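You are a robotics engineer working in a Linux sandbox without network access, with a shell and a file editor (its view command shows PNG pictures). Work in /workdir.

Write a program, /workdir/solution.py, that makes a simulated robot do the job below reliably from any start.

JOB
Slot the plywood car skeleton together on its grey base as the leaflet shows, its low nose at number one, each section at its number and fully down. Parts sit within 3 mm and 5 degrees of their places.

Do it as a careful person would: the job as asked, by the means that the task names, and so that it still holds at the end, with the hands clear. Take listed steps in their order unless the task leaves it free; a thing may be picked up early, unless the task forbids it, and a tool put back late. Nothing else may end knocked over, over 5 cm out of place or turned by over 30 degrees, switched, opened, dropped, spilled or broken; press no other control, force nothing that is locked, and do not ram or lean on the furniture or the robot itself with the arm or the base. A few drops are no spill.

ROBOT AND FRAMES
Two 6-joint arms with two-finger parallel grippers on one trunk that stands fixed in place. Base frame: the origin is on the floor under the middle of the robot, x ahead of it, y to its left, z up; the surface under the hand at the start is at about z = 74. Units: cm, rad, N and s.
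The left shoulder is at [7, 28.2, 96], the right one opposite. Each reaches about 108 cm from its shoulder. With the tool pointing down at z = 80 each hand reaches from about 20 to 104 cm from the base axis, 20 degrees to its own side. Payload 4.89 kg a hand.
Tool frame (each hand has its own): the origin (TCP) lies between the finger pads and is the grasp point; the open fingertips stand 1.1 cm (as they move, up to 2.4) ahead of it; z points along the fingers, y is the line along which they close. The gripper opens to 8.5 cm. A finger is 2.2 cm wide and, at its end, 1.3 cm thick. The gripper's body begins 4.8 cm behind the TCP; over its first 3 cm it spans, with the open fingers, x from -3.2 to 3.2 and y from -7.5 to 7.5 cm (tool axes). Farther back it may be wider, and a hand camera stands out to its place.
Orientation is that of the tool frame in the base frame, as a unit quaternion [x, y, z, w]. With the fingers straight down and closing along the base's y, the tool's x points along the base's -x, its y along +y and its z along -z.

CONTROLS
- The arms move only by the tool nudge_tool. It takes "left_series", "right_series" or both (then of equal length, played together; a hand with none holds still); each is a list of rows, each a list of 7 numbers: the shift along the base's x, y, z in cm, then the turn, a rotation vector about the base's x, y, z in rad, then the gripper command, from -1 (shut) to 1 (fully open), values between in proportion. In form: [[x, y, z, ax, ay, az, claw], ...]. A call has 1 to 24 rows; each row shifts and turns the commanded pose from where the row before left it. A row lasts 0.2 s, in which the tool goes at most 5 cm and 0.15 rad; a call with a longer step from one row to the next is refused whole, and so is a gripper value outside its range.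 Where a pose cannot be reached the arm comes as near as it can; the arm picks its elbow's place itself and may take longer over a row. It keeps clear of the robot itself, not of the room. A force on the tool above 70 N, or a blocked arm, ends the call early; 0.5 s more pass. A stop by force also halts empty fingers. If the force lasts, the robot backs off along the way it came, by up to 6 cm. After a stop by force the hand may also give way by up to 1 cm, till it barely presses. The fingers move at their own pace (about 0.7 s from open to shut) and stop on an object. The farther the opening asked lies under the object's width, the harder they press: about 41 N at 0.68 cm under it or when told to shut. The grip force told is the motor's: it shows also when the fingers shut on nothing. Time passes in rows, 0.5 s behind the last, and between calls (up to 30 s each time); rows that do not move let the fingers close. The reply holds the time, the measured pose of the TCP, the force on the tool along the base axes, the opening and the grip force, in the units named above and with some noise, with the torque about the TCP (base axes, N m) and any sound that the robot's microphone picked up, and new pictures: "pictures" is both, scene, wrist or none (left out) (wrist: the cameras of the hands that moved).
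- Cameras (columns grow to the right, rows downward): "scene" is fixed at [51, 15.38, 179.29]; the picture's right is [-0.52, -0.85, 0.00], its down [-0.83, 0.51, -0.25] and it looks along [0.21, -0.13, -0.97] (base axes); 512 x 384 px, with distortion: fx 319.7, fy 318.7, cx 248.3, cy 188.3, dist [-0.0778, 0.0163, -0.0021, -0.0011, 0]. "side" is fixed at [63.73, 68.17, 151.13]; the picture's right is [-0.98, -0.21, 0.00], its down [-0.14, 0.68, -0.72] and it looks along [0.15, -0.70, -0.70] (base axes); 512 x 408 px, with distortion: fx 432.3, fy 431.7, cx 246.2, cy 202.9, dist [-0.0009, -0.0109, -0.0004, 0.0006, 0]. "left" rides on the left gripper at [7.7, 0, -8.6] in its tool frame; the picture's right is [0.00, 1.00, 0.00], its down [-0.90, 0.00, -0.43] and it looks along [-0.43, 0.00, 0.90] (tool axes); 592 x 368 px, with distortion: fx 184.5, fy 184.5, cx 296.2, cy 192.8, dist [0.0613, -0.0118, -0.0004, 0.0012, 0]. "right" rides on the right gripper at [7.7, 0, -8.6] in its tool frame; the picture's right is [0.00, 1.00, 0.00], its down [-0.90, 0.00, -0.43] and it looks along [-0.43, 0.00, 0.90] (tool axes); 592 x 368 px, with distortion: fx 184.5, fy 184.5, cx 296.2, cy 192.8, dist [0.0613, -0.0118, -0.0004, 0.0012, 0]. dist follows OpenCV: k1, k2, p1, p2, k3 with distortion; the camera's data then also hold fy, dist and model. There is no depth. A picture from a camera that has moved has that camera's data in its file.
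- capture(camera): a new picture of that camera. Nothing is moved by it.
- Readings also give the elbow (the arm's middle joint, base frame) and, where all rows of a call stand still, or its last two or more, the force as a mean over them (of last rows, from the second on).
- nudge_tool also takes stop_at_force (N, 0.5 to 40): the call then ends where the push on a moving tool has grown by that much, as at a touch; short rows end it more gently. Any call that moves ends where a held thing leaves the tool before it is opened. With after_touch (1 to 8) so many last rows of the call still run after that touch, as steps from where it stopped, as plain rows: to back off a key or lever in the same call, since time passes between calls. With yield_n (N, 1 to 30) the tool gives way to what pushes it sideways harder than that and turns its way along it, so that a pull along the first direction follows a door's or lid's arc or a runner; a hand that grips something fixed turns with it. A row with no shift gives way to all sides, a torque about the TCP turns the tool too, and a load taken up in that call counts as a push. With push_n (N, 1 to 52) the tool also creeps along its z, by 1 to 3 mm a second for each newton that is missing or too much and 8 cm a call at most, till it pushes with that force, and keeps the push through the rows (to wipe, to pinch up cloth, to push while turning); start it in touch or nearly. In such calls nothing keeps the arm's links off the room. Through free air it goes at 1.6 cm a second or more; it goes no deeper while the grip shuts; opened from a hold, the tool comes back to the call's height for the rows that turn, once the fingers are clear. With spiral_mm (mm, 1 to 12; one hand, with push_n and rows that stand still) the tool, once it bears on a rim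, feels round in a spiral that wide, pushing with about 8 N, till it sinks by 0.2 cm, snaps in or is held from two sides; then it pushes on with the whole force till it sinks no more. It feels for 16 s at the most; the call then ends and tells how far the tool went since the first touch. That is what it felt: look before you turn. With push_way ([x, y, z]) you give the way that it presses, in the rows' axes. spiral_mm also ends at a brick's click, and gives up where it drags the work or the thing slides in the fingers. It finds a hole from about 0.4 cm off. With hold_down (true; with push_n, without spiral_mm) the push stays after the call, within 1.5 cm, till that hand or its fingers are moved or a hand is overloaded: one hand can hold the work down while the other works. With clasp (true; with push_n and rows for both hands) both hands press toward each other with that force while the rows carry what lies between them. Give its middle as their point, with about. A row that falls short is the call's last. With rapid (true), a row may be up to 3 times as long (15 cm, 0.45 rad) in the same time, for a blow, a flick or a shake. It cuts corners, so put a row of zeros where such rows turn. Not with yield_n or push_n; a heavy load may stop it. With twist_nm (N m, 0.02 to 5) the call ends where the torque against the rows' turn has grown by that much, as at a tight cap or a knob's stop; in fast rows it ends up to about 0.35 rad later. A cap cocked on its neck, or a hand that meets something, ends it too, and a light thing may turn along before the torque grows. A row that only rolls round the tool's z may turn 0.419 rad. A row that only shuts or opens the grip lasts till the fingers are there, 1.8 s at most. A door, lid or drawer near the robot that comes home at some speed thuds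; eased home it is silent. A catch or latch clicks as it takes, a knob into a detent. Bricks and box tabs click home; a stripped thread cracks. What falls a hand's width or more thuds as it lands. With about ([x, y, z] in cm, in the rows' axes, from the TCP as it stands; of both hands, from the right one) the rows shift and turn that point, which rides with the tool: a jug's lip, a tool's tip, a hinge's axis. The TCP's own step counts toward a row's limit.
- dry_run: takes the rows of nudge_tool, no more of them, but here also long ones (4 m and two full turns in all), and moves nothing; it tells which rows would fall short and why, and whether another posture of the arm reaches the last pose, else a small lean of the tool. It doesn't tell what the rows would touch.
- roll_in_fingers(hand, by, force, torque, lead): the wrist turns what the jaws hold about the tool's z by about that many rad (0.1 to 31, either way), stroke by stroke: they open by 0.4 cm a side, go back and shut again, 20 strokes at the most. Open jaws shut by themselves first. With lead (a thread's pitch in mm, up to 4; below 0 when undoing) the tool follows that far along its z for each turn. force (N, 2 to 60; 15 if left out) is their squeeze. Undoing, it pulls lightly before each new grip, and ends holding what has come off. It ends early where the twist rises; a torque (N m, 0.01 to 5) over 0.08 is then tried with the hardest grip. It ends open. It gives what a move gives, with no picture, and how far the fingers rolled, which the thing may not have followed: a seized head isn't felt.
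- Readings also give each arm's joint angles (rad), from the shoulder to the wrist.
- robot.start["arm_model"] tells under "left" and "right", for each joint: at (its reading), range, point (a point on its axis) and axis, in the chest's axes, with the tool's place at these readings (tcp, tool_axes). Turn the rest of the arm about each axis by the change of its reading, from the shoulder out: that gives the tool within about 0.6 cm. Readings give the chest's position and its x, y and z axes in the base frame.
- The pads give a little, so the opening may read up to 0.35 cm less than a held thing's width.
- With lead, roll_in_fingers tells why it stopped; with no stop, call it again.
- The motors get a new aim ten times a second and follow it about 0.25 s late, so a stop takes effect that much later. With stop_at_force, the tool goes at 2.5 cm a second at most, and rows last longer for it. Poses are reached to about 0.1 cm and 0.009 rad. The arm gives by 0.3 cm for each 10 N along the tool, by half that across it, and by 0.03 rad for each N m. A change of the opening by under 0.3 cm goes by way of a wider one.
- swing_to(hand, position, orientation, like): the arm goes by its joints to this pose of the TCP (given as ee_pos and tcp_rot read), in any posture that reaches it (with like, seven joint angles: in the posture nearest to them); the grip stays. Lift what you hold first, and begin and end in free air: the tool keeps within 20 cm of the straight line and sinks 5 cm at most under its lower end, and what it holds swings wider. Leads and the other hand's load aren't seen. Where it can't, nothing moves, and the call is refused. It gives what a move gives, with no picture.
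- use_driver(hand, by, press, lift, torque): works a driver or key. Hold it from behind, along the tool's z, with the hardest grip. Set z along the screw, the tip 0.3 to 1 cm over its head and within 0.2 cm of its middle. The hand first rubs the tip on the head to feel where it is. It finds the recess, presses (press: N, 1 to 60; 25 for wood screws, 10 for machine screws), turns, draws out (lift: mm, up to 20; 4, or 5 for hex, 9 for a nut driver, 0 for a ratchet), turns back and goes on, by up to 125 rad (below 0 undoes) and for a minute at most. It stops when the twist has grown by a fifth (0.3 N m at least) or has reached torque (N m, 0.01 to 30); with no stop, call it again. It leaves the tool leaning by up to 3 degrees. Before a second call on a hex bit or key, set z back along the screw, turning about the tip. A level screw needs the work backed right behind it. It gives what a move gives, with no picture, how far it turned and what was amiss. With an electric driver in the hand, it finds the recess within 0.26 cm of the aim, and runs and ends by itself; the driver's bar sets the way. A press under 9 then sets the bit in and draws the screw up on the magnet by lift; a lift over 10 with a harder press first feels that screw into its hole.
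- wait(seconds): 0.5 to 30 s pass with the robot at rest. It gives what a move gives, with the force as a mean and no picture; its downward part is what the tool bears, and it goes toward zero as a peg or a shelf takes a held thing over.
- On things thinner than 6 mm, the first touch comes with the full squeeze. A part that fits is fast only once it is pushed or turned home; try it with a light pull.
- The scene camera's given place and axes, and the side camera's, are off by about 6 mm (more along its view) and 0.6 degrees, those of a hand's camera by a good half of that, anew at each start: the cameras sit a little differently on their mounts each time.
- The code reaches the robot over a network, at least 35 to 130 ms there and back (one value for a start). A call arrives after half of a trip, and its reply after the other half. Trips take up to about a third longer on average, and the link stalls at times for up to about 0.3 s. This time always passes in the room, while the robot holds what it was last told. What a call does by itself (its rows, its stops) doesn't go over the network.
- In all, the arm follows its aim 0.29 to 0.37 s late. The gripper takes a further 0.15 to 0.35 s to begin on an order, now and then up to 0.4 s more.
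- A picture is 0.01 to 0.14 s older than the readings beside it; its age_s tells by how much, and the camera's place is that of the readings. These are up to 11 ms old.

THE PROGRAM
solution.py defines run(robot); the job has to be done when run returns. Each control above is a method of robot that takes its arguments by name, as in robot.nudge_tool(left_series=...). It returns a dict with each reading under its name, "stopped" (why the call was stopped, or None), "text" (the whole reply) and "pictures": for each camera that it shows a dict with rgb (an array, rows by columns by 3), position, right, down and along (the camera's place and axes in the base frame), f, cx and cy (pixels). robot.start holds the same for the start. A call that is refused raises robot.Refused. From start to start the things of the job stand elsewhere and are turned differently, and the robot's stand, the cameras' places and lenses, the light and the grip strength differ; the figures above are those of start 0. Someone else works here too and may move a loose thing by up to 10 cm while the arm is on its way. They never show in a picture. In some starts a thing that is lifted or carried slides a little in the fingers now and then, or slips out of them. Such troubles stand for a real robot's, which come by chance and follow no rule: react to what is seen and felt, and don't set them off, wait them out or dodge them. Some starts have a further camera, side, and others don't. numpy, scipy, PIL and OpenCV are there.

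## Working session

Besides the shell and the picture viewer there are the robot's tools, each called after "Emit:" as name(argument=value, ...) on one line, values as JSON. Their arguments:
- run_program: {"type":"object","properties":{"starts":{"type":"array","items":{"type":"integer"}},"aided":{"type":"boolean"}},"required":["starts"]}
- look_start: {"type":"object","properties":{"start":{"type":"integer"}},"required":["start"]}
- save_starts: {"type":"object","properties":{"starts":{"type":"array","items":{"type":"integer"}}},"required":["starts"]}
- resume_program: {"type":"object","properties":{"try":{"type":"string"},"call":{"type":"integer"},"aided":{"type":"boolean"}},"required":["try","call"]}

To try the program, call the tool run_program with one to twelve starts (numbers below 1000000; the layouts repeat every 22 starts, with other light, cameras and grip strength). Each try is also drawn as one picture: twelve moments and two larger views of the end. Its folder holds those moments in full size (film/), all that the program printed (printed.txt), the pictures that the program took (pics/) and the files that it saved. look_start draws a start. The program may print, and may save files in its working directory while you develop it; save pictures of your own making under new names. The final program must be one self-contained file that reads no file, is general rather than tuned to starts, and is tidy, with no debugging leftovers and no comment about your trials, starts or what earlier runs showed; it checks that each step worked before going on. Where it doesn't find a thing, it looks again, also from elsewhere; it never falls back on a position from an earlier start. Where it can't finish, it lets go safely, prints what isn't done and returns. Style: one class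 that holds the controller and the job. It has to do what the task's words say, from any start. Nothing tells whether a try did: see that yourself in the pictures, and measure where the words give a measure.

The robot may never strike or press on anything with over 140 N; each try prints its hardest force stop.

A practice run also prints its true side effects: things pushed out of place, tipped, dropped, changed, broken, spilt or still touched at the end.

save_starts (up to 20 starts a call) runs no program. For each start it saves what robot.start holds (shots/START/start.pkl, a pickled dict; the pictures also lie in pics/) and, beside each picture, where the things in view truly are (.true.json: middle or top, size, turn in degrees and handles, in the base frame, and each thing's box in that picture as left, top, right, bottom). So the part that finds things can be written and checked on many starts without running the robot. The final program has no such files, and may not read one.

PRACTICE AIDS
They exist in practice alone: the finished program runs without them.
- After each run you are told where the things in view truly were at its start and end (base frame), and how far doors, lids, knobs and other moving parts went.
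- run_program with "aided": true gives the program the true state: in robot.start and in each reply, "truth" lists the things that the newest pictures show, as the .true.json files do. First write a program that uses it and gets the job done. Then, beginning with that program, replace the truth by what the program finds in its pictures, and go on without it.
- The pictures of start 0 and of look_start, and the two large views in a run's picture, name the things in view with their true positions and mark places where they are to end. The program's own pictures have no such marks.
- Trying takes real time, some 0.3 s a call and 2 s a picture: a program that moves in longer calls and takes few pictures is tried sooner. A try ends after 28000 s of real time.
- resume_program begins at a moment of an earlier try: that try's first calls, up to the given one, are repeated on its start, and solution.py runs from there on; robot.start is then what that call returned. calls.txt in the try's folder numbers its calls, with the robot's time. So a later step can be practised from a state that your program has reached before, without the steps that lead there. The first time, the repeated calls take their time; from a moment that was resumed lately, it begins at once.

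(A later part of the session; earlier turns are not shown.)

```bash
cd /workdir && ls -la src w && cat src/a_geo.py
```

```text
src:
total 64
drwxr-xr-x 2 agent agent 4096 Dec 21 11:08 .
drwxr-xr-x 8 agent agent 4096 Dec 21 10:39 ..
-rw-r--r-- 1 agent agent 4605 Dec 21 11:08 a_geo.py
-rw-r--r-- 1 agent agent 8560 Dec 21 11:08 b_see.py
-rw-r--r-- 1 agent agent 3400 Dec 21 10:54 c_kit.py
-rw-r--r-- 1 agent agent 2807 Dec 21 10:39 collect.py
-rw-r--r-- 1 agent agent 5131 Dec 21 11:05 d_wheel.py
-rw-r--r-- 1 agent agent 9893 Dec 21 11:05 e_plate.py
-rw-r--r-- 1 agent agent 5262 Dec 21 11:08 f_plan.py

w:
total 15132
drwxr-xr-x 2 agent agent    4096 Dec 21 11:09 .
drwxr-xr-x 8 agent agent    4096 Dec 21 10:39 ..
-rw-r--r-- 1 agent agent 2121042 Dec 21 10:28 a.png
-rw-r--r-- 1 agent agent    5714 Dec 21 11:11 a.txt
-rw-r--r-- 1 agent agent  847393 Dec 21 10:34 b.png
-rw-r--r-- 1 agent agent    5722 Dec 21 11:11 b.txt
-rw-r--r-- 1 agent agent    2679 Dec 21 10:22 ba1.py
-rw-r--r-- 1 agent agent 2570445 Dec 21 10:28 c.png
-rw-r--r-- 1 agent agent    8502 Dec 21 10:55 cal.pkl
-rw-r--r-- 1 agent agent     962 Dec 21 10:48 data.py
-rw-r--r-- 1 agent agent     328 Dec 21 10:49 env.py
-rw-r--r-- 1 agent agent     293 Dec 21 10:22 he0.pkl
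-rw-r--r-- 1 agent agent    1968 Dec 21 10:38 kin.py
-rw-r--r-- 1 agent agent    3012 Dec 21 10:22 lib.py
-rw-r--r-- 1 agent agent 1125503 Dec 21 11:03 m.png
-rw-r--r-- 1 agent agent 5535142 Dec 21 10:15 m0.png
-rw-r--r-- 1 agent agent 3174864 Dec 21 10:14 m1.png
-rw-r--r-- 1 agent agent    1981 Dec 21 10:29 motion.py
-rw-r--r-- 1 agent agent     833 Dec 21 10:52 t_cal.py
-rw-r--r-- 1 agent agent     972 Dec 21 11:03 t_fix.py
-rw-r--r-- 1 agent agent    1403 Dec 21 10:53 t_model.py
-rw-r--r-- 1 agent agent    3285 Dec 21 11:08 t_plan.py
-rw-r--r-- 1 agent agent     385 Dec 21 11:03 t_rack.py
-rw-r--r-- 1 agent agent     431 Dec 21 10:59 t_sec.py
-rw-r--r-- 1 agent agent    1825 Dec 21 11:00 t_sec2.py
-rw-r--r-- 1 agent agent     936 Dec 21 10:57 t_w2.py
-rw-r--r-- 1 agent agent    1031 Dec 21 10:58 t_w3.py
-rw-r--r-- 1 agent agent    1805 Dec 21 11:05 t_wheel.py
-rw-r--r-- 1 agent agent     270 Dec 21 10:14 up.py
"""Slots the plywood car skeleton together on its grey base.

Poses are 4 x 4 matrices, lengths are in cm. The kit frame has its origin in the
middle of the grey plate's top, x away from the numbers, y toward number one.
A plate's frame is at the middle of its foot, x along it, y through it, z up.
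A wheel's frame is at its centre, y along its axle.
"""
from functools import lru_cache
from itertools import product
from types import SimpleNamespace

import cv2
import numpy as np
from scipy.spatial.transform import Rotation

inv = np.linalg.inv
norm = np.linalg.norm


# ------------------------------------------------------------------ geometry

def shift(x=0.0, y=0.0, z=0.0):
    pose = np.eye(4)
    pose[:3, 3] = x, y, z
    return pose


def twist(rotvec):
    pose = np.eye(4)
    pose[:3, :3] = cv2.Rodrigues(np.asarray(rotvec, float))[0]
    return pose


def turn(axis, degrees):
    return twist(np.radians(degrees) * np.eye(3)["xyz".index(axis)])


def rotvec(pose):
    return Rotation.from_matrix(pose[:3, :3]).as_rotvec()


def carry(pose, points):
    """The points of a frame, in the frame that the pose is given in."""
    return np.asarray(points, float) @ pose[:3, :3].T + pose[:3, 3]


def unit(vectors):
    return vectors / np.maximum(norm(vectors, axis=-1, keepdims=True), 1e-9)


def spun(pose, vector):
    """The pose turned about its own origin by a rotation vector in base axes."""
    result = twist(vector) @ pose
    result[:3, 3] = pose[:3, 3]
    return result


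DOWN = turn("y", 180)
UP = np.array([0.0, 0.0, 1.0])
HANDS = ("left", "right")
OTHER = {"left": "right", "right": "left"}
SIDE = {"left": 1, "right": -1}


# ---------------------------------------------------------------- the robot

FULL_OPENING = 8.5
CAMERA_PLACE = np.array([7.7, 0.0, -8.6])
CAMERA_SLANT = 25.5


def arm_geometry(model, chest):
    """The few lengths that decide what an arm reaches."""
    points, axes = np.array(model["point"]), np.array(model["axis"])
    across = axes[1]
    forward = (points[6] - points[5]) @ axes[5]
    wrist = points[5] + forward * axes[5]
    links = [points[3] - points[1], points[4] - points[3]]
    tool = np.array(model["tcp"]) - wrist
    return SimpleNamespace(
        shoulder=points[0] + chest, offset=(wrist - points[0]) @ across,
        length=sum(norm(link - (link @ across) * across) for link in links),
        wrist=abs(forward), tool=norm(tool), roll=model["range"][6][1],
        branch=np.sign(forward * np.cross(across, tool) @ axes[5]))


def posture(arm, pose):
    """How much reach is to spare at a pose (below 0: none), and the last joint's turn."""
    ahead = pose[:3, 2]
    wrist = pose[:3, 3] - arm.tool * ahead - arm.shoulder
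    radius = max(np.hypot(wrist[0], wrist[1]), 30.0)
    heading = np.arctan2(wrist[1], wrist[0]) - np.arcsin(arm.offset / radius)
    nx, ny = -np.sin(heading), np.cos(heading)
    link = arm.branch * np.array([ny * ahead[2], -nx * ahead[2], nx * ahead[1] - ny * ahead[0]])
    bend = norm(link)
    link /= max(bend, 1e-9)
    roll = np.arctan2(link @ pose[:3, 1], -link @ pose[:3, 0])
    span = norm(wrist - arm.offset * np.array([nx, ny, 0.0]) - arm.wrist * link)
    spare = min(arm.length - span, span - 25.0, 40 * (bend - 0.3), 40 * (arm.roll - 0.12 - abs(roll)))
    return spare, roll


def split_turn(pose):
    """A tool pose as a lean (rotation vector) after a turn about the vertical."""
    axis = np.cross(-UP, pose[:3, 2])
    lean = unit(axis) * np.arctan2(norm(axis), -pose[2, 2])
    upright = twist(-lean) @ pose
    return lean, np.arctan2(-upright[1, 0], -upright[0, 0])


def between(arm, start, end, step=3.0, angle=0.1):
    """Poses along a straight line, turning the way round that the last joint allows."""
    (lean0, yaw0), (lean1, yaw1) = split_turn(start), split_turn(end)
    roll = posture(arm, start)[1] - posture(arm, end)[1]
    yaw = roll + (yaw1 - yaw0 - roll + np.pi) % (2 * np.pi) - np.pi
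    way = end[:3, 3] - start[:3, 3]
    count = int(max(norm(way) / step, (abs(yaw) + norm(lean1 - lean0)) / angle)) + 1
    return [shift(*(start[:3, 3] + t * way)) @ twist(lean0 + t * (lean1 - lean0))
            @ twist((yaw0 + t * yaw) * UP) @ DOWN for t in np.arange(1, count + 1) / count]


def fingertips(opening):
    """How far the fingertips stand ahead of the TCP."""
    return np.sqrt(5.72 ** 2 - (opening / 2 - 0.55) ** 2) - 3.3


def tool_pose(camera, yaw, pitch):
    """The tool pose that puts the hand's camera at a place, the fingers raised by pitch."""
    return shift(*camera) @ turn("z", yaw) @ turn("y", -pitch) @ DOWN @ shift(*-CAMERA_PLACE)
```

```bash
cd /workdir && cat src/b_see.py src/c_kit.py
```

```text
def gripper_boxes(opening):
    """The hand as boxes in the tool frame, each as two opposite corners; the first ten are the fingers."""
    tip, pad = fingertips(opening), opening / 2
    knuckle = np.interp(opening, (2.0, 5.0), (-0.3, -2.2))
    finger = [((-1.1, pad, tip - 3.8), (1.1, pad + 0.7, tip)),
              ((-1.1, pad + 0.7, tip - 3.8), (1.1, pad + 1.3, tip - 0.6)),
              ((-1.5, pad + 0.7, -4.8), (1.5, pad + 3.65, knuckle)),
              ((-2.0, pad + 0.7, -4.8), (2.0, pad + 3.65, knuckle - 1.5)),
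              ((-2.0, 5.7, -7.7), (2.0, 7.5, -3.6))]
    body = [((-2.0, -5.7, -7.7), (2.0, 5.7, -4.8)), ((-5.0, -1.5, -13.0), (-2.7, 1.5, -7.2)),
            ((-4.2, -4.5, -17.0), (4.2, 4.5, -7.7)), ((5.4, -2.6, -12.0), (10.2, 2.6, -7.0)),
            ((-5.5, -5.5, -29.0), (5.5, 5.5, -17.0))]
    return np.concatenate([finger, np.multiply(finger, (1, -1, 1)), body])


@lru_cache
def gripper_points(opening):
    """Points that outline the hand, and the extra room that each should have."""
    points, room = [], []
    for index, box in enumerate(gripper_boxes(opening)):
        spacing, sides, extra = (0.45, 2, 0.0) if index < 10 else (1.6, 1, 0.5)
        grid = np.array(list(product(*(np.linspace(a, b, int(abs(b - a) / spacing) + 2) for a, b in box.T))))
        points.append(grid[np.isclose(grid[:, None], box).any(1).sum(1) >= sides])
        room += [extra] * len(points[-1])
    return np.concatenate(points), np.array(room)


def within_reach(arm, pose, margin):
    """The pose, with the wrist leaned toward the shoulder as far as the reach demands."""
    axis = unit(np.cross(pose[:3, 3] - arm.shoulder, UP))
    for angle in np.arange(0, 0.9, 0.01):
        if posture(arm, spun(pose, angle * axis))[0] >= margin:
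            return spun(pose, angle * axis)
    return pose


# ------------------------------------------------------------------ pictures

def make_view(camera, picture, opening=None):
    """A picture with its camera; for a hand's camera the fingers are masked out."""
    pose = shift(*picture["position"])
    axes = np.transpose([picture["right"], picture["down"], picture["along"]])
    pose[:3, :3] = Rotation.from_matrix(axes).as_matrix()
    view = SimpleNamespace(
        camera=camera, pose=pose, image=picture["rgb"].astype(np.float32),
        focal=np.array([picture["f"], picture.get("fy", picture["f"])]),
        centre=np.array([picture["cx"], picture["cy"]]), dist=picture.get("dist", np.zeros(5)))
    free = np.zeros(view.image.shape[:2], np.uint8)
    free[2:-2, 2:-2] = 1
    if opening is not None:
        lens = shift(*CAMERA_PLACE) @ turn("y", -CAMERA_SLANT) @ turn("z", 90)
        for box in gripper_boxes(opening)[:10]:
            corners = carry(inv(lens), list(product(*box.T)))
            cv2.fillConvexPoly(free, cv2.convexHull(pixels(view, corners).astype(np.int32)), 0)
        free = cv2.erode(free, np.ones((9, 9), np.uint8))
    view.free = free.astype(np.float32)
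    return view


def pixels(view, points):
    """Where points given in the camera's frame show in its picture."""
    flat = points[..., :2] / np.maximum(points[..., 2:], 0.45 * norm(points[..., :2], axis=-1, keepdims=True) + 1e-6)
    x, y = flat[..., 0], flat[..., 1]
    k1, k2, p1, p2, k3 = view.dist
    r2 = x * x + y * y
    gain = 1 + r2 * (k1 + r2 * (k2 + r2 * k3))
    bent = np.stack([x * gain + 2 * p1 * x * y + p2 * (r2 + 2 * x * x),
                     y * gain + 2 * p2 * x * y + p1 * (r2 + 2 * y * y)], -1)
    return bent * view.focal + view.centre


def sample(image, places, border=cv2.BORDER_CONSTANT):
    """The image's values at pixel places, which may come in any shape."""
    flat = places.reshape(-1, 2).astype(np.float32)
    table = np.resize(flat, (len(flat) // 1024 + 1, 1024, 2))
    values = cv2.remap(image, table, None, cv2.INTER_LINEAR, borderMode=border)
    return values.reshape((-1,) + image.shape[2:])[:len(flat)].reshape(places.shape[:-1] + image.shape[2:])


def look_up(view, points):
    """The colours that a view shows at places in the base frame, and whether it shows them."""
    places = pixels(view, carry(inv(view.pose), points))
    return sample(view.image, places), sample(view.free, places) > 0.9


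def lattice(xs, ys, z=0.0):
    return np.stack(np.meshgrid(xs, ys, [z], indexing="ij"), -1)[:, :, 0].astype(float)


def circle(count):
    angles = np.arange(count) * 2 * np.pi / count
    return np.stack([np.cos(angles), np.sin(angles), 0 * angles], -1)


def chroma(colours):
    return colours - np.mean(colours, axis=-1, keepdims=True)


def edge_points(points, along, outward, step=(0, 0, 0)):
    """Points of an outline with its direction, its outside and the colour step met going out.

    A step of zero stands for any change of colour.
    """
    return np.stack(np.broadcast_arrays(points, along, outward, unit(np.asarray(step, float))), 1)


def find_edges(view, seen_as, edges, reach):
    """Looks across each point of an outline for the edge; seen_as is its frame in the camera's."""
    points, along, outward, step = edges.transpose(1, 0, 2)
    local = carry(seen_as, points)
    places = pixels(view, local)
    normals = unit(pixels(view, carry(seen_as, points + 0.01 * along)) - places)[:, ::-1] * (1, -1)
    outside = pixels(view, carry(seen_as, points + 0.01 * outward)) - places
    normals *= np.sign(np.sum(normals * outside, 1, keepdims=True))
    span = np.maximum(reach * view.focal[0] / np.maximum(local[:, 2:], 1.0), 1.5)
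    offsets = np.arange(-np.ceil(span.max()) - 1, np.ceil(span.max()) + 1.1, 0.5)
    line = places[:, None] + normals[:, None] * offsets[:, None]
    rise = sample(view.image, line + normals[:, None]) - sample(view.image, line - normals[:, None])
    strength = np.where(step.any(1)[:, None], np.einsum("nsc,nc->ns", rise, step), norm(rise, axis=2))
    peak = (strength >= np.roll(strength, 1, 1)) & (strength >= np.roll(strength, -1, 1))
    rank = peak * strength * (np.abs(offsets) <= span) * (1 - 0.4 * (offsets / span) ** 2)
    best, rows = np.clip(rank.argmax(1), 2, len(offsets) - 3), np.arange(len(points))
    before, top, after = (strength[rows, best + k] for k in (-2, 0, 2))
    offset = offsets[best] + np.clip(0.5 * (after - before) / np.maximum(2 * top - before - after, 1e-3), -0.5, 0.5)
    shown = (sample(view.free, line) + (np.abs(offsets) > span + 1)).min(1) > 0.9
    weight = shown * np.clip((rank[rows, best] - 4) / 16, 0, 1)
    return SimpleNamespace(points=points, places=places + normals * offset[:, None], normals=normals,
                           weight=weight, shown=shown, span=span[:, 0])


def fit_edges(views, outline, placing, spread, reaches):
    """Fits parameters so that an outline lies on the edges in the views.

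    placing(params, view) is the outline's frame in that camera's, outline(eye) gives the
    edges seen from a place in that frame, spread is how far each parameter may be off.
    Returns the parameters and, for each view, the share of the shown outline that fits.
    """
    params, spread = np.zeros(len(spread)), np.asarray(spread, float)
    for reach in reaches:
        frames = [placing(params, view) for view in views]
        found = [find_edges(view, frame, outline(inv(frame)[:3, 3]), reach) for view, frame in zip(views, frames)]

        def misses(values):
            return [np.sum((pixels(view, carry(placing(values, view), edge.points)) - edge.places) * edge.normals, 1)
                    for view, edge in zip(views, found)]

        weight = np.concatenate([edge.weight for edge in found])
        scale = np.concatenate([0.25 * edge.span for edge in found])
        miss = np.concatenate(misses(params))
        slopes = np.transpose([np.concatenate(misses(params + change)) - miss
                               for change in 0.01 * np.diag(spread)]) / 0.01
        change = np.zeros(len(spread))
        for loose in (4, 2, 1.5, 1, 1, 1):
            trust = weight / (1 + ((miss + slopes @ change) / (loose * scale)) ** 2) ** 2
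            change = -np.linalg.solve((slopes.T * trust) @ slopes + np.eye(len(spread)),
                                      (slopes.T * trust) @ miss + params / spread)
        params = params + change * spread
    shares = [np.sum((edge.weight > 0.3) & (np.abs(miss) < 0.7)) / max(edge.shown.sum(), 0.3 * len(miss), 1)
              for edge, miss in zip(found, misses(params))]
    return params, np.array(shares)


def nudged(values):
    """The pose made of three shifts and a rotation vector."""
    return shift(*values[:3]) @ twist(values[3:6])


# ------------------------------------------------------------------- the kit

BASE_TOP = 76.0
TABLE, BOARD = -2.0, -1.2
BASE_HALF = (9.08, 18.18)
BOARD_CORNERS = np.array([(-10.15, -31.0), (24.35, 38.0)])
STATIONS = 12.6 - 4.2 * np.arange(7)
NUMBER_X, NUMBER_RADIUS = -7.89, 0.96
NUMBER_COLOURS = np.array([(235, 80, 75), (245, 160, 95), (245, 235, 100), (105, 190, 100),
                           (80, 120, 215), (160, 90, 180), (70, 70, 70)], float)
GREY, WOOD = np.array([128.0, 128.0, 130.0]), np.array([215.0, 182.0, 135.0])


def base_outline(eye):
    """The rims of the coloured numbers, and the sides of the plate that stand out against the board."""
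    rim = circle(16)
    edges = [edge_points((NUMBER_X, y, 0.03) + NUMBER_RADIUS * rim, np.cross(UP, rim), rim, chroma(GREY - colour))
             for y, colour in zip(STATIONS, NUMBER_COLOURS[:6])]
    for axis, sign in product((0, 1), (1, -1)):
        if sign * eye[axis] < BASE_HALF[axis]:
            out, along = sign * np.eye(3)[axis], np.eye(3)[1 - axis]
            steps = np.arange(-15.0, 15.1) if axis == 0 else np.r_[-6:-3.4:0.5, 0:2.1:0.5, 5.5:6.6:0.5]
            points = BASE_HALF[axis] * out + steps[:, None] * along - 0.06 * UP
            edges.append(edge_points(points, along, out, chroma(WOOD - GREY)))
    return np.concatenate(edges)


def match_base(view, around, radius, yaws, grain):
    """The best match of the plate's drawing in a view seen from above: its score and frame."""
    def tints(colours):
        logs = np.log(colours + 20)
        return (chroma(logs) + 0.08 * logs).astype(np.float32)

    xs, ys = np.arange(-10, 11.5, grain), np.arange(-20.5, 20.6, grain)
    x, y, _ = lattice(xs, ys).transpose(2, 0, 1)
    drawing = np.where(((np.abs(x) < BASE_HALF[0]) & (np.abs(y) < BASE_HALF[1]))[..., None], GREY, WOOD)
    for station, colour in zip(STATIONS, NUMBER_COLOURS):
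        drawing[np.hypot(x - NUMBER_X, y - station) < NUMBER_RADIUS] = colour
    area = lattice(np.arange(xs[0] - radius, xs[-1] + radius, grain), np.arange(ys[0] - radius, ys[-1] + radius, grain))
    matches = []
    for yaw in yaws:
        frame = around @ turn("z", yaw)
        colours, shown = look_up(view, carry(frame, area))
        picture = tints(np.where(shown[..., None], colours, (WOOD + GREY) / 2))
        scores = cv2.matchTemplate(picture, tints(drawing), cv2.TM_CCOEFF_NORMED)
        i, j = np.unravel_index(scores.argmax(), scores.shape)
        matches.append((scores[i, j], frame @ shift(i * grain - radius, j * grain - radius)))
    return max(matches, key=lambda match: match[0])


def calibrate(views, kit):
    """The base's frame and each camera's true seat on its mount, from views of the base."""
    cameras = sorted({view.camera for view in views})

    def frame(params):
        return kit @ shift(*params[:3]) @ twist(params[3] * UP)

    def mount(params, camera):
        return nudged(params[4 + 6 * cameras.index(camera):])

    spread = [2.0, 2.0, 1.0, 0.1]
    for camera in cameras:
        spread += [0.4, 0.4, 0.7] + [0.007] * 3 if camera in HANDS else [0.8, 0.8, 1.5] + [0.015] * 3
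    params, shares = fit_edges(
        views, base_outline, lambda params, view: inv(view.pose @ mount(params, view.camera)) @ frame(params),
        spread, (2.5, 1.8, 1.2, 0.8, 0.5, 0.3, 0.2, 0.2))
    return frame(params), {camera: mount(params, camera) for camera in cameras}, shares
```

```bash
cd /workdir && cat src/d_wheel.py src/e_plate.py src/f_plan.py
```

```text
# -------------------------------------------------------------------- wheels

RADIUS, HALF_TREAD, FILLET, HUB, HUB_FACE = 2.7, 0.7, 0.25, 1.81, 0.7
AXLE = np.array([0.0, 1.0, 0.0])


def support(place):
    """The height of what lies under places of the kit frame."""
    flat = np.asarray(place)[..., :2]
    on_board = ((flat > BOARD_CORNERS[0]) & (flat < BOARD_CORNERS[1])).all(-1)
    return np.where((np.abs(flat) < BASE_HALF).all(-1), 0.0, np.where(on_board, BOARD, TABLE))


def wheel_rims(eye, count):
    """Spokes' directions, and for each eye the face (1 or -1) whose rim is the outline there."""
    spokes = circle(count)[:, [0, 2, 1]]
    near = np.where(eye[..., 1:2] > 0, 1.0, -1.0)
    return spokes, near, np.where(eye @ spokes.T > RADIUS, -near, near)


def wheel_outline(eye):
    """The dark tyre with its rounded rims against the surroundings, and the light hub inside it."""
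    spokes, near, face = wheel_rims(eye, 48)
    hub = edge_points(HUB * spokes + HUB_FACE * near * AXLE, np.cross(spokes, AXLE), spokes, -WOOD)
    if abs(eye[1]) < HALF_TREAD:
        facing = spokes @ eye > RADIUS
        spokes, face = np.concatenate([spokes, spokes[facing]]), np.concatenate([face, -face[facing]])
    along, sides = np.cross(spokes, AXLE), face[:, None] * AXLE
    core = (RADIUS - FILLET) * spokes + (HALF_TREAD - FILLET) * sides
    outward = unit(np.cross(along, core - eye))
    outward *= np.sign(np.sum(outward * (spokes + sides), 1, keepdims=True))
    tyre = edge_points(core + FILLET * outward, along, outward, (1, 1, 1))
    return np.concatenate([tyre, hub]) if abs(eye[1]) - HALF_TREAD > 0.25 * norm(eye) else tyre


def wheel_scores(views, poses, plates):
    """How much the views show a wheel at each pose, from about -1 to 1."""
    axes, centres = poses[:, :3, :3], poses[:, :3, 3]
    total, weights = np.zeros(len(poses)), np.full(len(poses), 0.3)
    for view in views:
        eye = view.pose[:3, 3]
        used = look_up(view, centres)[1] & ~hidden(plates, eye, centres)
        if not used.any():
            continue
        local = np.einsum("nji,nj->ni", axes[used], eye - centres[used])
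        spokes, near, face = wheel_rims(local, 10)
        sides = face[..., None] * AXLE
        rings = np.array([(RADIUS - 0.45) * spokes + 0.3 * sides, (RADIUS + 0.5) * spokes + 1.2 * sides,
                          1.0 * spokes + HALF_TREAD * near[..., None] * AXLE])
        (tyre, around, hub), shown = look_up(view, rings @ axes[used].transpose(0, 2, 1) + centres[used, None])
        dark = np.log(tyre[..., 0] + 10)
        outline = np.clip((np.log(around[..., 0] + 10) - dark) / 0.5, -1, 1).mean(1)
        middle = np.clip((hub[..., 0] - hub[..., 2] - tyre[..., 0] + tyre[..., 2]) / 30, -1, 1).mean(1)
        facing = np.clip(2 * np.abs(unit(local)[:, 1]) - 0.4, 0, 1)
        brown = np.clip((tyre[..., 0] - tyre[..., 2]) / (tyre[..., 0] + 10) / 0.4, 0, 1).mean(1)
        weight = shown.all((0, 2)) * np.clip(view.focal[0] / norm(local, axis=1) / 4, 0, 1.5)
        total[used] += weight * ((outline + facing * middle) / (1 + facing) - 0.5 * brown)
        weights[used] += weight
    return total / weights


def find_wheels(views, kit, plates, middle=(12.0, 0.0), reach=(30.0, 55.0)):
    """Standing or lying wheels in a part of the kit frame, each with its score, the best first."""
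    places = lattice(*(np.arange(at - far, at + far, 0.5) for at, far in zip(middle, reach))).reshape(-1, 3)
    places[:, 2] = support(places)
    standing = [shift(z=RADIUS) @ turn("z", yaw) for yaw in range(0, 180, 15)]
    poses = []
    for stances, tyre, count in ((standing, [(0, 0, 2 * RADIUS - 0.5)], 1200),
                                 ([shift(z=HALF_TREAD) @ turn("x", 90)], 2.25 * circle(6) + 1.2 * UP, 4000)):
        points, total, weights = carry(kit, places[:, None] + tyre), 0.0, 0.3
        for view in views:
            colours, shown = look_up(view, points)
            shown &= ~hidden(plates, view.pose[:3, 3], points)
            darkness = np.clip(np.log(np.percentile(view.image[::4, ::4, 0], 80) / (colours[..., 0] + 1)), 0, 1.2)
            total, weights = total + np.sum(darkness * shown, 1), weights + shown.sum(1)
        darkest = places[np.argsort(-total / weights)[:count]]
        poses.append((kit @ np.array([shift(*place) for place in darkest])[:, None] @ stances).reshape(-1, 4, 4))
    poses = np.concatenate(poses)
    scores = wheel_scores(views, poses, plates)
    wheels = []
    while len(wheels) < 8 and scores.max() > 0.2:
        wheels.append((scores.max(), poses[scores.argmax()]))
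        scores[norm(poses[:, :2, 3] - wheels[-1][1][:2, 3], axis=1) < 2.6] = 0
    return wheels


def fit_wheel(views, guess, slack=1.0):
    """A resting wheel's pose fitted to the views, and the share of its outline that fits in each."""
    def pose(params):
        return shift(*params[:3]) @ spun(guess, params[3] * UP)

    params, shares = fit_edges(views, wheel_outline, lambda params, view: inv(view.pose) @ pose(params),
                               (slack, slack, 0.5, 0.3), (slack, 0.6, 0.4, 0.3, 0.2))
    return pose(params), shares


# -------------------------------------------------------------------- plates

HALF_PLY, HALF_BAND = 0.2, 2.2
CUT_EDGE, FACE = np.array([245.0, 215.0, 150.0]), np.array([170.0, 135.0, 85.0])
ROOF = np.array([(17, 4.6), (15.9, 5.8), (13.15, 6.75), (12.05, 7.0), (8.95, 7.75), (7.85, 8.2), (4.75, 10.2),
                 (3.65, 10.65), (0.55, 11.6), (-0.55, 11.75), (-3.65, 11.55), (-4.75, 11.4), (-7.85, 10.8),
                 (-8.95, 10.45), (-12.05, 9.2), (-13.15, 8.8), (-16.1, 7.6), (-16.99, 5.0)])
SLOT_FLOOR, SLOT_DEPTH, GAUGE = 4.0, 2.8, 3.0
# For each section: half its width, its height, its belt line, half its roof, and whether it has wheel arches.
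SECTIONS = [(6.7, 5.6, 4.0, 5.4, True), (7.1, 6.6, 5.0, 5.7, True), (7.2, 9.3, 5.4, 4.8, False),
            (7.3, 10.6, 5.4, 4.8, False), (7.2, 10.3, 5.4, 4.8, False), (7.1, 9.5, 5.4, 4.8, True),
            (6.8, 7.8, 5.4, 4.8, True)]


def make_plate(name, corners, top, colour=None):
    """A plate from its corners (counter-clockwise) and its top line (by falling x)."""
    points, along = [], []
    for start, end in zip(np.array(corners), np.roll(corners, -1, 0)):
        count = int(norm(end - start) / 0.4)
        points += [start + (end - start) * (k + 1) / (count + 1) for k in range(count)]
        along += [unit(end - start)] * count
    points, along = (np.insert(values, 1, 0.0, axis=1) for values in (points, along))
    outward = np.cross(along, -AXLE)
    xs, tops = np.array(top)[::-1].T
    crest = (outward[:, 2] > 0.6) & (points[:, 2] > np.interp(points[:, 0], xs, tops) - 0.1)
    return SimpleNamespace(name=name, colour=colour, xs=xs, tops=tops, half=HALF_PLY, points=points, along=along,
                           outward=outward, crest=crest, pose=None, placed=False)


def make_profile(name):
    corners = [(-17, 0), (17, 0)]
    for x, height in ROOF:
        slots = STATIONS[np.abs(STATIONS - x) < 0.6]
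        cut = [(s + 0.23 * np.sign(x - s), z) for s in slots for z in (height - 0.8, SLOT_FLOOR)]
        corners += [(x, height)] + cut if np.all(x > slots) else cut[::-1] + [(x, height)]
    return make_plate(name, corners, ROOF)


def make_section(number):
    width, height, belt, roof, arched = SECTIONS[number - 1]
    notch = [(GAUGE + side * half, z) for side in (-1, 1)
             for half, z in [(0.5, 0), (0.23, 0.7), (0.23, SLOT_DEPTH)][::-side]]
    sill = [(5.3, 0), (5.3, 3.8), (width, 3.8)] if arched else [(width - 0.5, 0), (width, 1.2)]
    top = [(width, belt), (width - 0.3, belt + 0.6), (roof, height - 0.45), (0.7 * roof, height)]

    def mirrored(half):
        return half + [(-x, z) for x, z in half[::-1]]

    return make_plate(f"section {number}", mirrored(notch + sill + top), mirrored(top), NUMBER_COLOURS[number - 1])


def plate_outline(plate, eye):
    """The outline of a plate against whatever lies behind it."""
    facing = np.sum((eye - plate.points) * plate.outward, 1) > 0
    face = np.where(facing, -HALF_PLY, HALF_PLY) * np.sign(eye[1])
    return edge_points(plate.points + face[:, None] * AXLE, plate.along, plate.outward)


def crest_colours(plate):
    colours = np.tile(CUT_EDGE, (plate.crest.sum(), 1))
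    if plate.colour is not None:
        colours[np.abs(plate.points[plate.crest, 0]) < HALF_BAND] = plate.colour
    return colours


def crest_outline(plate, eye):
    """The rims of a standing plate's light top edge, and the ends of its band or of its teeth."""
    points, along = plate.points[plate.crest], plate.along[plate.crest]
    seen = np.sum(unit(eye - points) * plate.outward[plate.crest], 1) > 0.3
    edges = [edge_points(points + HALF_PLY * side, along, side, FACE - crest_colours(plate))[seen]
             for side in (AXLE, -AXLE)]
    for side in (1, -1):
        ends = np.full(3, side * HALF_BAND) if plate.colour is not None else STATIONS - side * 0.55
        step = CUT_EDGE - plate.colour if plate.colour is not None else FACE - CUT_EDGE
        across = np.c_[ends, np.linspace(-0.08, 0.08, len(ends)), np.interp(ends, plate.xs, plate.tops)]
        edges.append(edge_points(across, AXLE, (side, 0, 0), step))
    return np.concatenate(edges)


def crest_scores(views, plate, poses):
    """How much the views show the plate's top edge, and its colour, at each pose: about 0 to 1."""
    points, expected = plate.points[plate.crest], crest_colours(plate)
    band = (expected != CUT_EDGE).any(1)
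    lines = np.array([points, points + 0.5 * AXLE, points - 0.5 * AXLE])
    total, weight = 0.0, 0.5
    for view in views:
        colours, shown = look_up(view, np.einsum("nij,lkj->lnki", poses[:, :3, :3], lines) + poses[:, None, :3, 3])
        ridge = np.clip(np.sum((colours[0] - colours[1:]) * unit(expected - FACE), -1) / 50, -1, 1).mean((0, 2))
        if band.any():
            change = colours[0][:, band].mean(1) - colours[0][:, ~band].mean(1)
            ridge = 0.5 * ridge + 0.5 * np.clip(1 - norm(change - (plate.colour - CUT_EDGE), axis=1)
                                                / norm(plate.colour - CUT_EDGE), -0.5, 1)
        share = shown.all(0).mean(1) > 0.8
        total, weight = total + share * ridge, weight + share
    return total / weight


def fit_standing(views, plate, guess, reach=0.4):
    """A standing plate's pose fitted to its top edge, and the best share of it that fits in a view."""
    def pose(params):
        return guess @ shift(params[0], params[1]) @ twist(params[2] * UP)

    params, shares = fit_edges(views, lambda eye: crest_outline(plate, eye),
                               lambda params, view: inv(view.pose) @ pose(params),
                               (0.7, 0.3, 0.03), (reach, 0.3, 0.2, 0.15))
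    return pose(params), shares.max()


def fit_facing(view, plate, guess, search):
    """A plate's pose within its own plane, from a view of its face, and the share of its outline that fits."""
    if search:
        grain = 0.15
        xs, zs = np.arange(-search - 18, search + 18, grain), np.arange(-search - 1, search + 13, grain)
        sheet = lattice(xs, zs)[..., [0, 2, 1]]
        cells = np.round((plate.points[:, ::2] + (18, 1)) / grain).astype(int)
        kernels = np.zeros((2, int(36 / grain), int(14 / grain)), np.float32)
        kernels[:, cells[:, 0], cells[:, 1]] = np.abs(plate.outward[:, ::2].T)
        matches = []
        for angle in np.arange(-8, 8.1, 1.0) * search:
            frame = guess @ shift(z=plate.tops.max()) @ turn("y", angle) @ shift(z=-plate.tops.max())
            colours, shown = look_up(view, carry(frame, sheet))
            colours, shown = cv2.GaussianBlur(colours, None, 1), cv2.erode(shown.astype(np.uint8), np.ones((7, 7)))
            rises = [np.minimum(norm(rise, axis=2), 12) * shown for rise in np.gradient(colours, axis=(0, 1))]
            scores = sum(cv2.matchTemplate(rise.astype(np.float32), kernel, cv2.TM_CCORR)
                         for rise, kernel in zip(rises, kernels))
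            i, j = np.unravel_index(scores.argmax(), scores.shape)
            matches.append((scores[i, j], frame @ shift(i * grain - search, 0, j * grain - search)))
        guess = max(matches, key=lambda match: match[0])[1]

    def pose(params):
        return guess @ shift(params[0], 0, params[1]) @ twist(params[2] * AXLE)

    params, shares = fit_edges([view], lambda eye: plate_outline(plate, eye),
                               lambda params, view: inv(view.pose) @ pose(params), (0.5, 0.5, 0.1), (0.4, 0.3, 0.2, 0.2))
    return pose(params), shares[0]


# -------------------------------------------------------------------- solids

CAR_X = 1.0
POCKETS = [(CAR_X + x, y) for x in (6.4, -6.4) for y in (10.5, -10.5)]
WHEEL_HOLDERS = [(x, -26.0) for x in (-5.0, 3.0, 11.0, 19.0)]
PROFILE_HOLDERS = (15.1, 20.6)
SECTION_HOLDERS = [(-7.0 + 4.7 * k, 29.0) for k in range(7)]
LENGTHWISE = turn("z", 90)


def block(pose, half_length, half, height):
    return SimpleNamespace(pose=pose, xs=np.array([-half_length, half_length]), tops=np.full(2, height), half=half)


def fixtures(kit):
    """The forks, stops, pockets and holders on the base and on the board."""
    places = [(CAR_X + side * GAUGE, y, length, 0.8, 2.6) for side in (1, -1)
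              for y, length in ((16.0, 2.3), (-2.2, 1.0), (-16.0, 2.3))]
    places += [(x, y, 2.1, 1.15, 0.8) for x, y in POCKETS]
    places += [(x, y, 2.1, 1.15, BOARD + 0.8) for x, y in WHEEL_HOLDERS]
    places += [(x, y, 1.8, 0.8, BOARD + 2.6) for x in PROFILE_HOLDERS for y in (11, -11)]
    places += [(x, y, 2.3, 0.8, BOARD + 1.6) for x, y in SECTION_HOLDERS]
    places += [(0.0, 0.0, BASE_HALF[1] + 0.7, BASE_HALF[0] + 0.7, 0.0)]
    return [block(kit @ shift(x, y) @ LENGTHWISE, *size) for x, y, *size in places]


def wheel_solid(pose):
    if abs(pose[2, 1]) > 0.5:
        return block(shift(*pose[:3, 3]), RADIUS, RADIUS, HALF_TREAD)
    xs = np.linspace(-RADIUS, RADIUS, 13)
    upright = shift(*pose[:3, 3]) @ twist(np.arctan2(-pose[0, 1], pose[1, 1]) * UP)
    return SimpleNamespace(pose=upright, xs=xs, tops=np.sqrt(np.abs(RADIUS ** 2 - xs ** 2)), half=HALF_TREAD)


def gaps(solid, points):
    """About how far each point is from a solid that stands on the table."""
    x, y, z = np.moveaxis(carry(inv(solid.pose), points), -1, 0)
    return np.maximum(np.maximum(np.abs(x) - solid.xs[-1], np.abs(y) - solid.half),
                      0.85 * (z - np.interp(x, solid.xs, solid.tops)))


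def hidden(plates, eye, points):
    """Whether one of the plates stands between the eye and each point."""
    covered = np.zeros(points.shape[:-1], bool)
    for plate in plates:
        start, ends = carry(inv(plate.pose), eye), carry(inv(plate.pose), points)
        part = start[1] / (start[1] - ends[..., 1] + 1e-9)
        x, _, z = np.moveaxis(start + part[..., None] * (ends - start), -1, 0)
        covered |= (part > 0) & (part < 1) & (np.abs(x) < plate.xs[-1]) & (z < np.interp(x, plate.xs, plate.tops))
    return covered


# ------------------------------------------------------------ choosing grips

PLY_GAPE, WHEEL_GAPE, WHEEL_RELEASE = 1.1, 7.2, 6.3


def clearance(kit, solids, pose, opening):
    """The least gap between the hand at a pose and the table or the solids on it."""
    points, room = gripper_points(opening)
    points = carry(pose, points)
    low = points[:, 2] < kit[2, 3] + 14
    points, room = points[low], room[low]
    if not low.any():
        return 2.0
    local = carry(inv(kit), points)
    least = np.min(local[:, 2] - support(local) + 0.25 - room)
    for solid in solids:
        if norm(solid.pose[:2, 3] - pose[:2, 3]) < solid.xs[-1] + 25:
            least = min(least, np.min(gaps(solid, points) - room))
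    return least


def reach_cost(arm, pose):
    spare = min(posture(arm, pose)[0], posture(arm, shift(z=2) @ pose)[0])
    return np.inf if spare < 0.1 else 1.5 * max(0.0, 3.0 - spare)


def room_cost(gap, wanted):
    return np.inf if gap < 0.08 else 6 * max(0.0, 1 - gap / wanted) ** 2


def cheapest(options, further_cost):
    """The option of least cost among (cost, option) pairs, when a further cost is added to each."""
    best = np.inf, None
    for cost, option in sorted(options, key=lambda pair: pair[0]):
        if cost >= best[0]:
            break
        best = min(best, (cost + further_cost(option), option), key=lambda pair: pair[0])
    return best


def plate_grips(plate):
    """Ways to pinch a standing plate from above: their costs and the tool's poses in its frame."""
    places = (0, -1.5, 1.5, -4.5, 4.5) if plate.colour is not None else np.arange(-14.7, 14.8, 4.2)
    for x, lean, flip, depth in product(places, range(-60, 61, 10), (0, 180), (2.2, 1.6, 1.0)):
        tip = shift(x, 0, np.interp(x, plate.xs, plate.tops) - depth)
        yield (0.25 * abs(x) + abs(lean) / 25 + (2.2 - depth) ** 2,
               tip @ turn("y", lean) @ turn("z", flip) @ DOWN @ shift(z=-fingertips(2 * HALF_PLY)))


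def plan_plate(arms, kit, solids, plate, goals):
    """The best hand, grip and goal for bringing a standing plate to its place, or None."""
    options = []
    for (cost, grip), hand in product(plate_grips(plate), HANDS):
        for slant in (0, 1.5, 3):
            toward = np.sign(carry(inv(plate.pose), arms[hand].shoulder)[1])
            pick = spun(plate.pose @ grip, -toward * np.radians(slant) * plate.pose[:3, 0])
            picking = cost + 3 * slant + reach_cost(arms[hand], pick)
            if picking < np.inf:
                options += [(picking + reach_cost(arms[hand], goal @ grip),
                             SimpleNamespace(hand=hand, grip=grip, pick=pick, goal=goal)) for goal in goals]

    def crowding(plan):
        placed = SimpleNamespace(**{**vars(plate), "pose": plan.goal})
        return sum(room_cost(clearance(kit, solids + [own], pose, PLY_GAPE), 0.35)
                   for own, pose in ((plate, plan.pick), (placed, plan.goal @ plan.grip)))

    return cheapest(options, crowding)[1]


def wheel_grips(lying):
    """Ways to take a wheel across its tread: their costs and the tool's poses in its frame."""
    for flip in (90, -90):
        straight = turn("z", flip) @ DOWN
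        if lying:
            for pitch, side in product((40, 50, 60, 70), (1, -1)):
                leaning = turn("x", side * pitch) @ straight
                corners = carry(leaning, [(x, 0, fingertips(2 * RADIUS)) for x in (1.1, -1.1)])
                lowest = corners[np.argmax(side * corners[:, 1])]
                yield 1 + pitch / 40, shift(*(0.5 * side * AXLE - lowest)) @ leaning
        else:
            for pitch, back in product(range(-40, 41, 10), (0.4, 1.1)):
                yield abs(pitch) / 25 + back, turn("x", pitch) @ straight @ shift(z=-back)


def wheel_approach(arm, kit, solids, plates, wheel, grip, gape):
    """The cost of the best way to bring a grip onto a wheel at rest, and the wheel's frame for it."""
    lying = abs(wheel[2, 1]) > 0.5
    rolls = [(0, roll) for roll in range(0, 360, 20)] if lying else [(abs(r) / 12, r) for r in (0, -10, 10, -20, 20)]
    frames = [(cost, wheel @ turn("y", roll)) for cost, roll in rolls]

    def crowding(frame):
        pose = frame @ grip
        blind = hidden(plates, carry(pose, CAMERA_PLACE) + 6 * UP, wheel[:3, 3])
        return blind + room_cost(min(clearance(kit, solids, pose, width) for width in (gape, 2 * RADIUS)), 0.7)

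    return cheapest([(cost + reach_cost(arm, frame @ grip), frame) for cost, frame in frames], crowding)


def plan_wheel(arms, kit, solids, plates, wheel, seat):
    """The cost of the best way to bring a wheel to a seat, and that way."""
    def complete(plan):
        arm = arms[plan.hand]
        picking, plan.frame = wheel_approach(arm, kit, solids, plates, wheel, plan.grip, WHEEL_GAPE)
        if plan.frame is None:
            return np.inf
        placing, plan.goal = min((wheel_approach(arm, kit, solids, plates, seat @ turn("z", flip), plan.grip, WHEEL_RELEASE)
                                  for flip in (0, 180)), key=lambda pair: pair[0])
        return picking + placing

    return cheapest([(cost, SimpleNamespace(hand=hand, grip=grip))
                     for (cost, grip), hand in product(wheel_grips(abs(wheel[2, 1]) > 0.5), HANDS)], complete)
```

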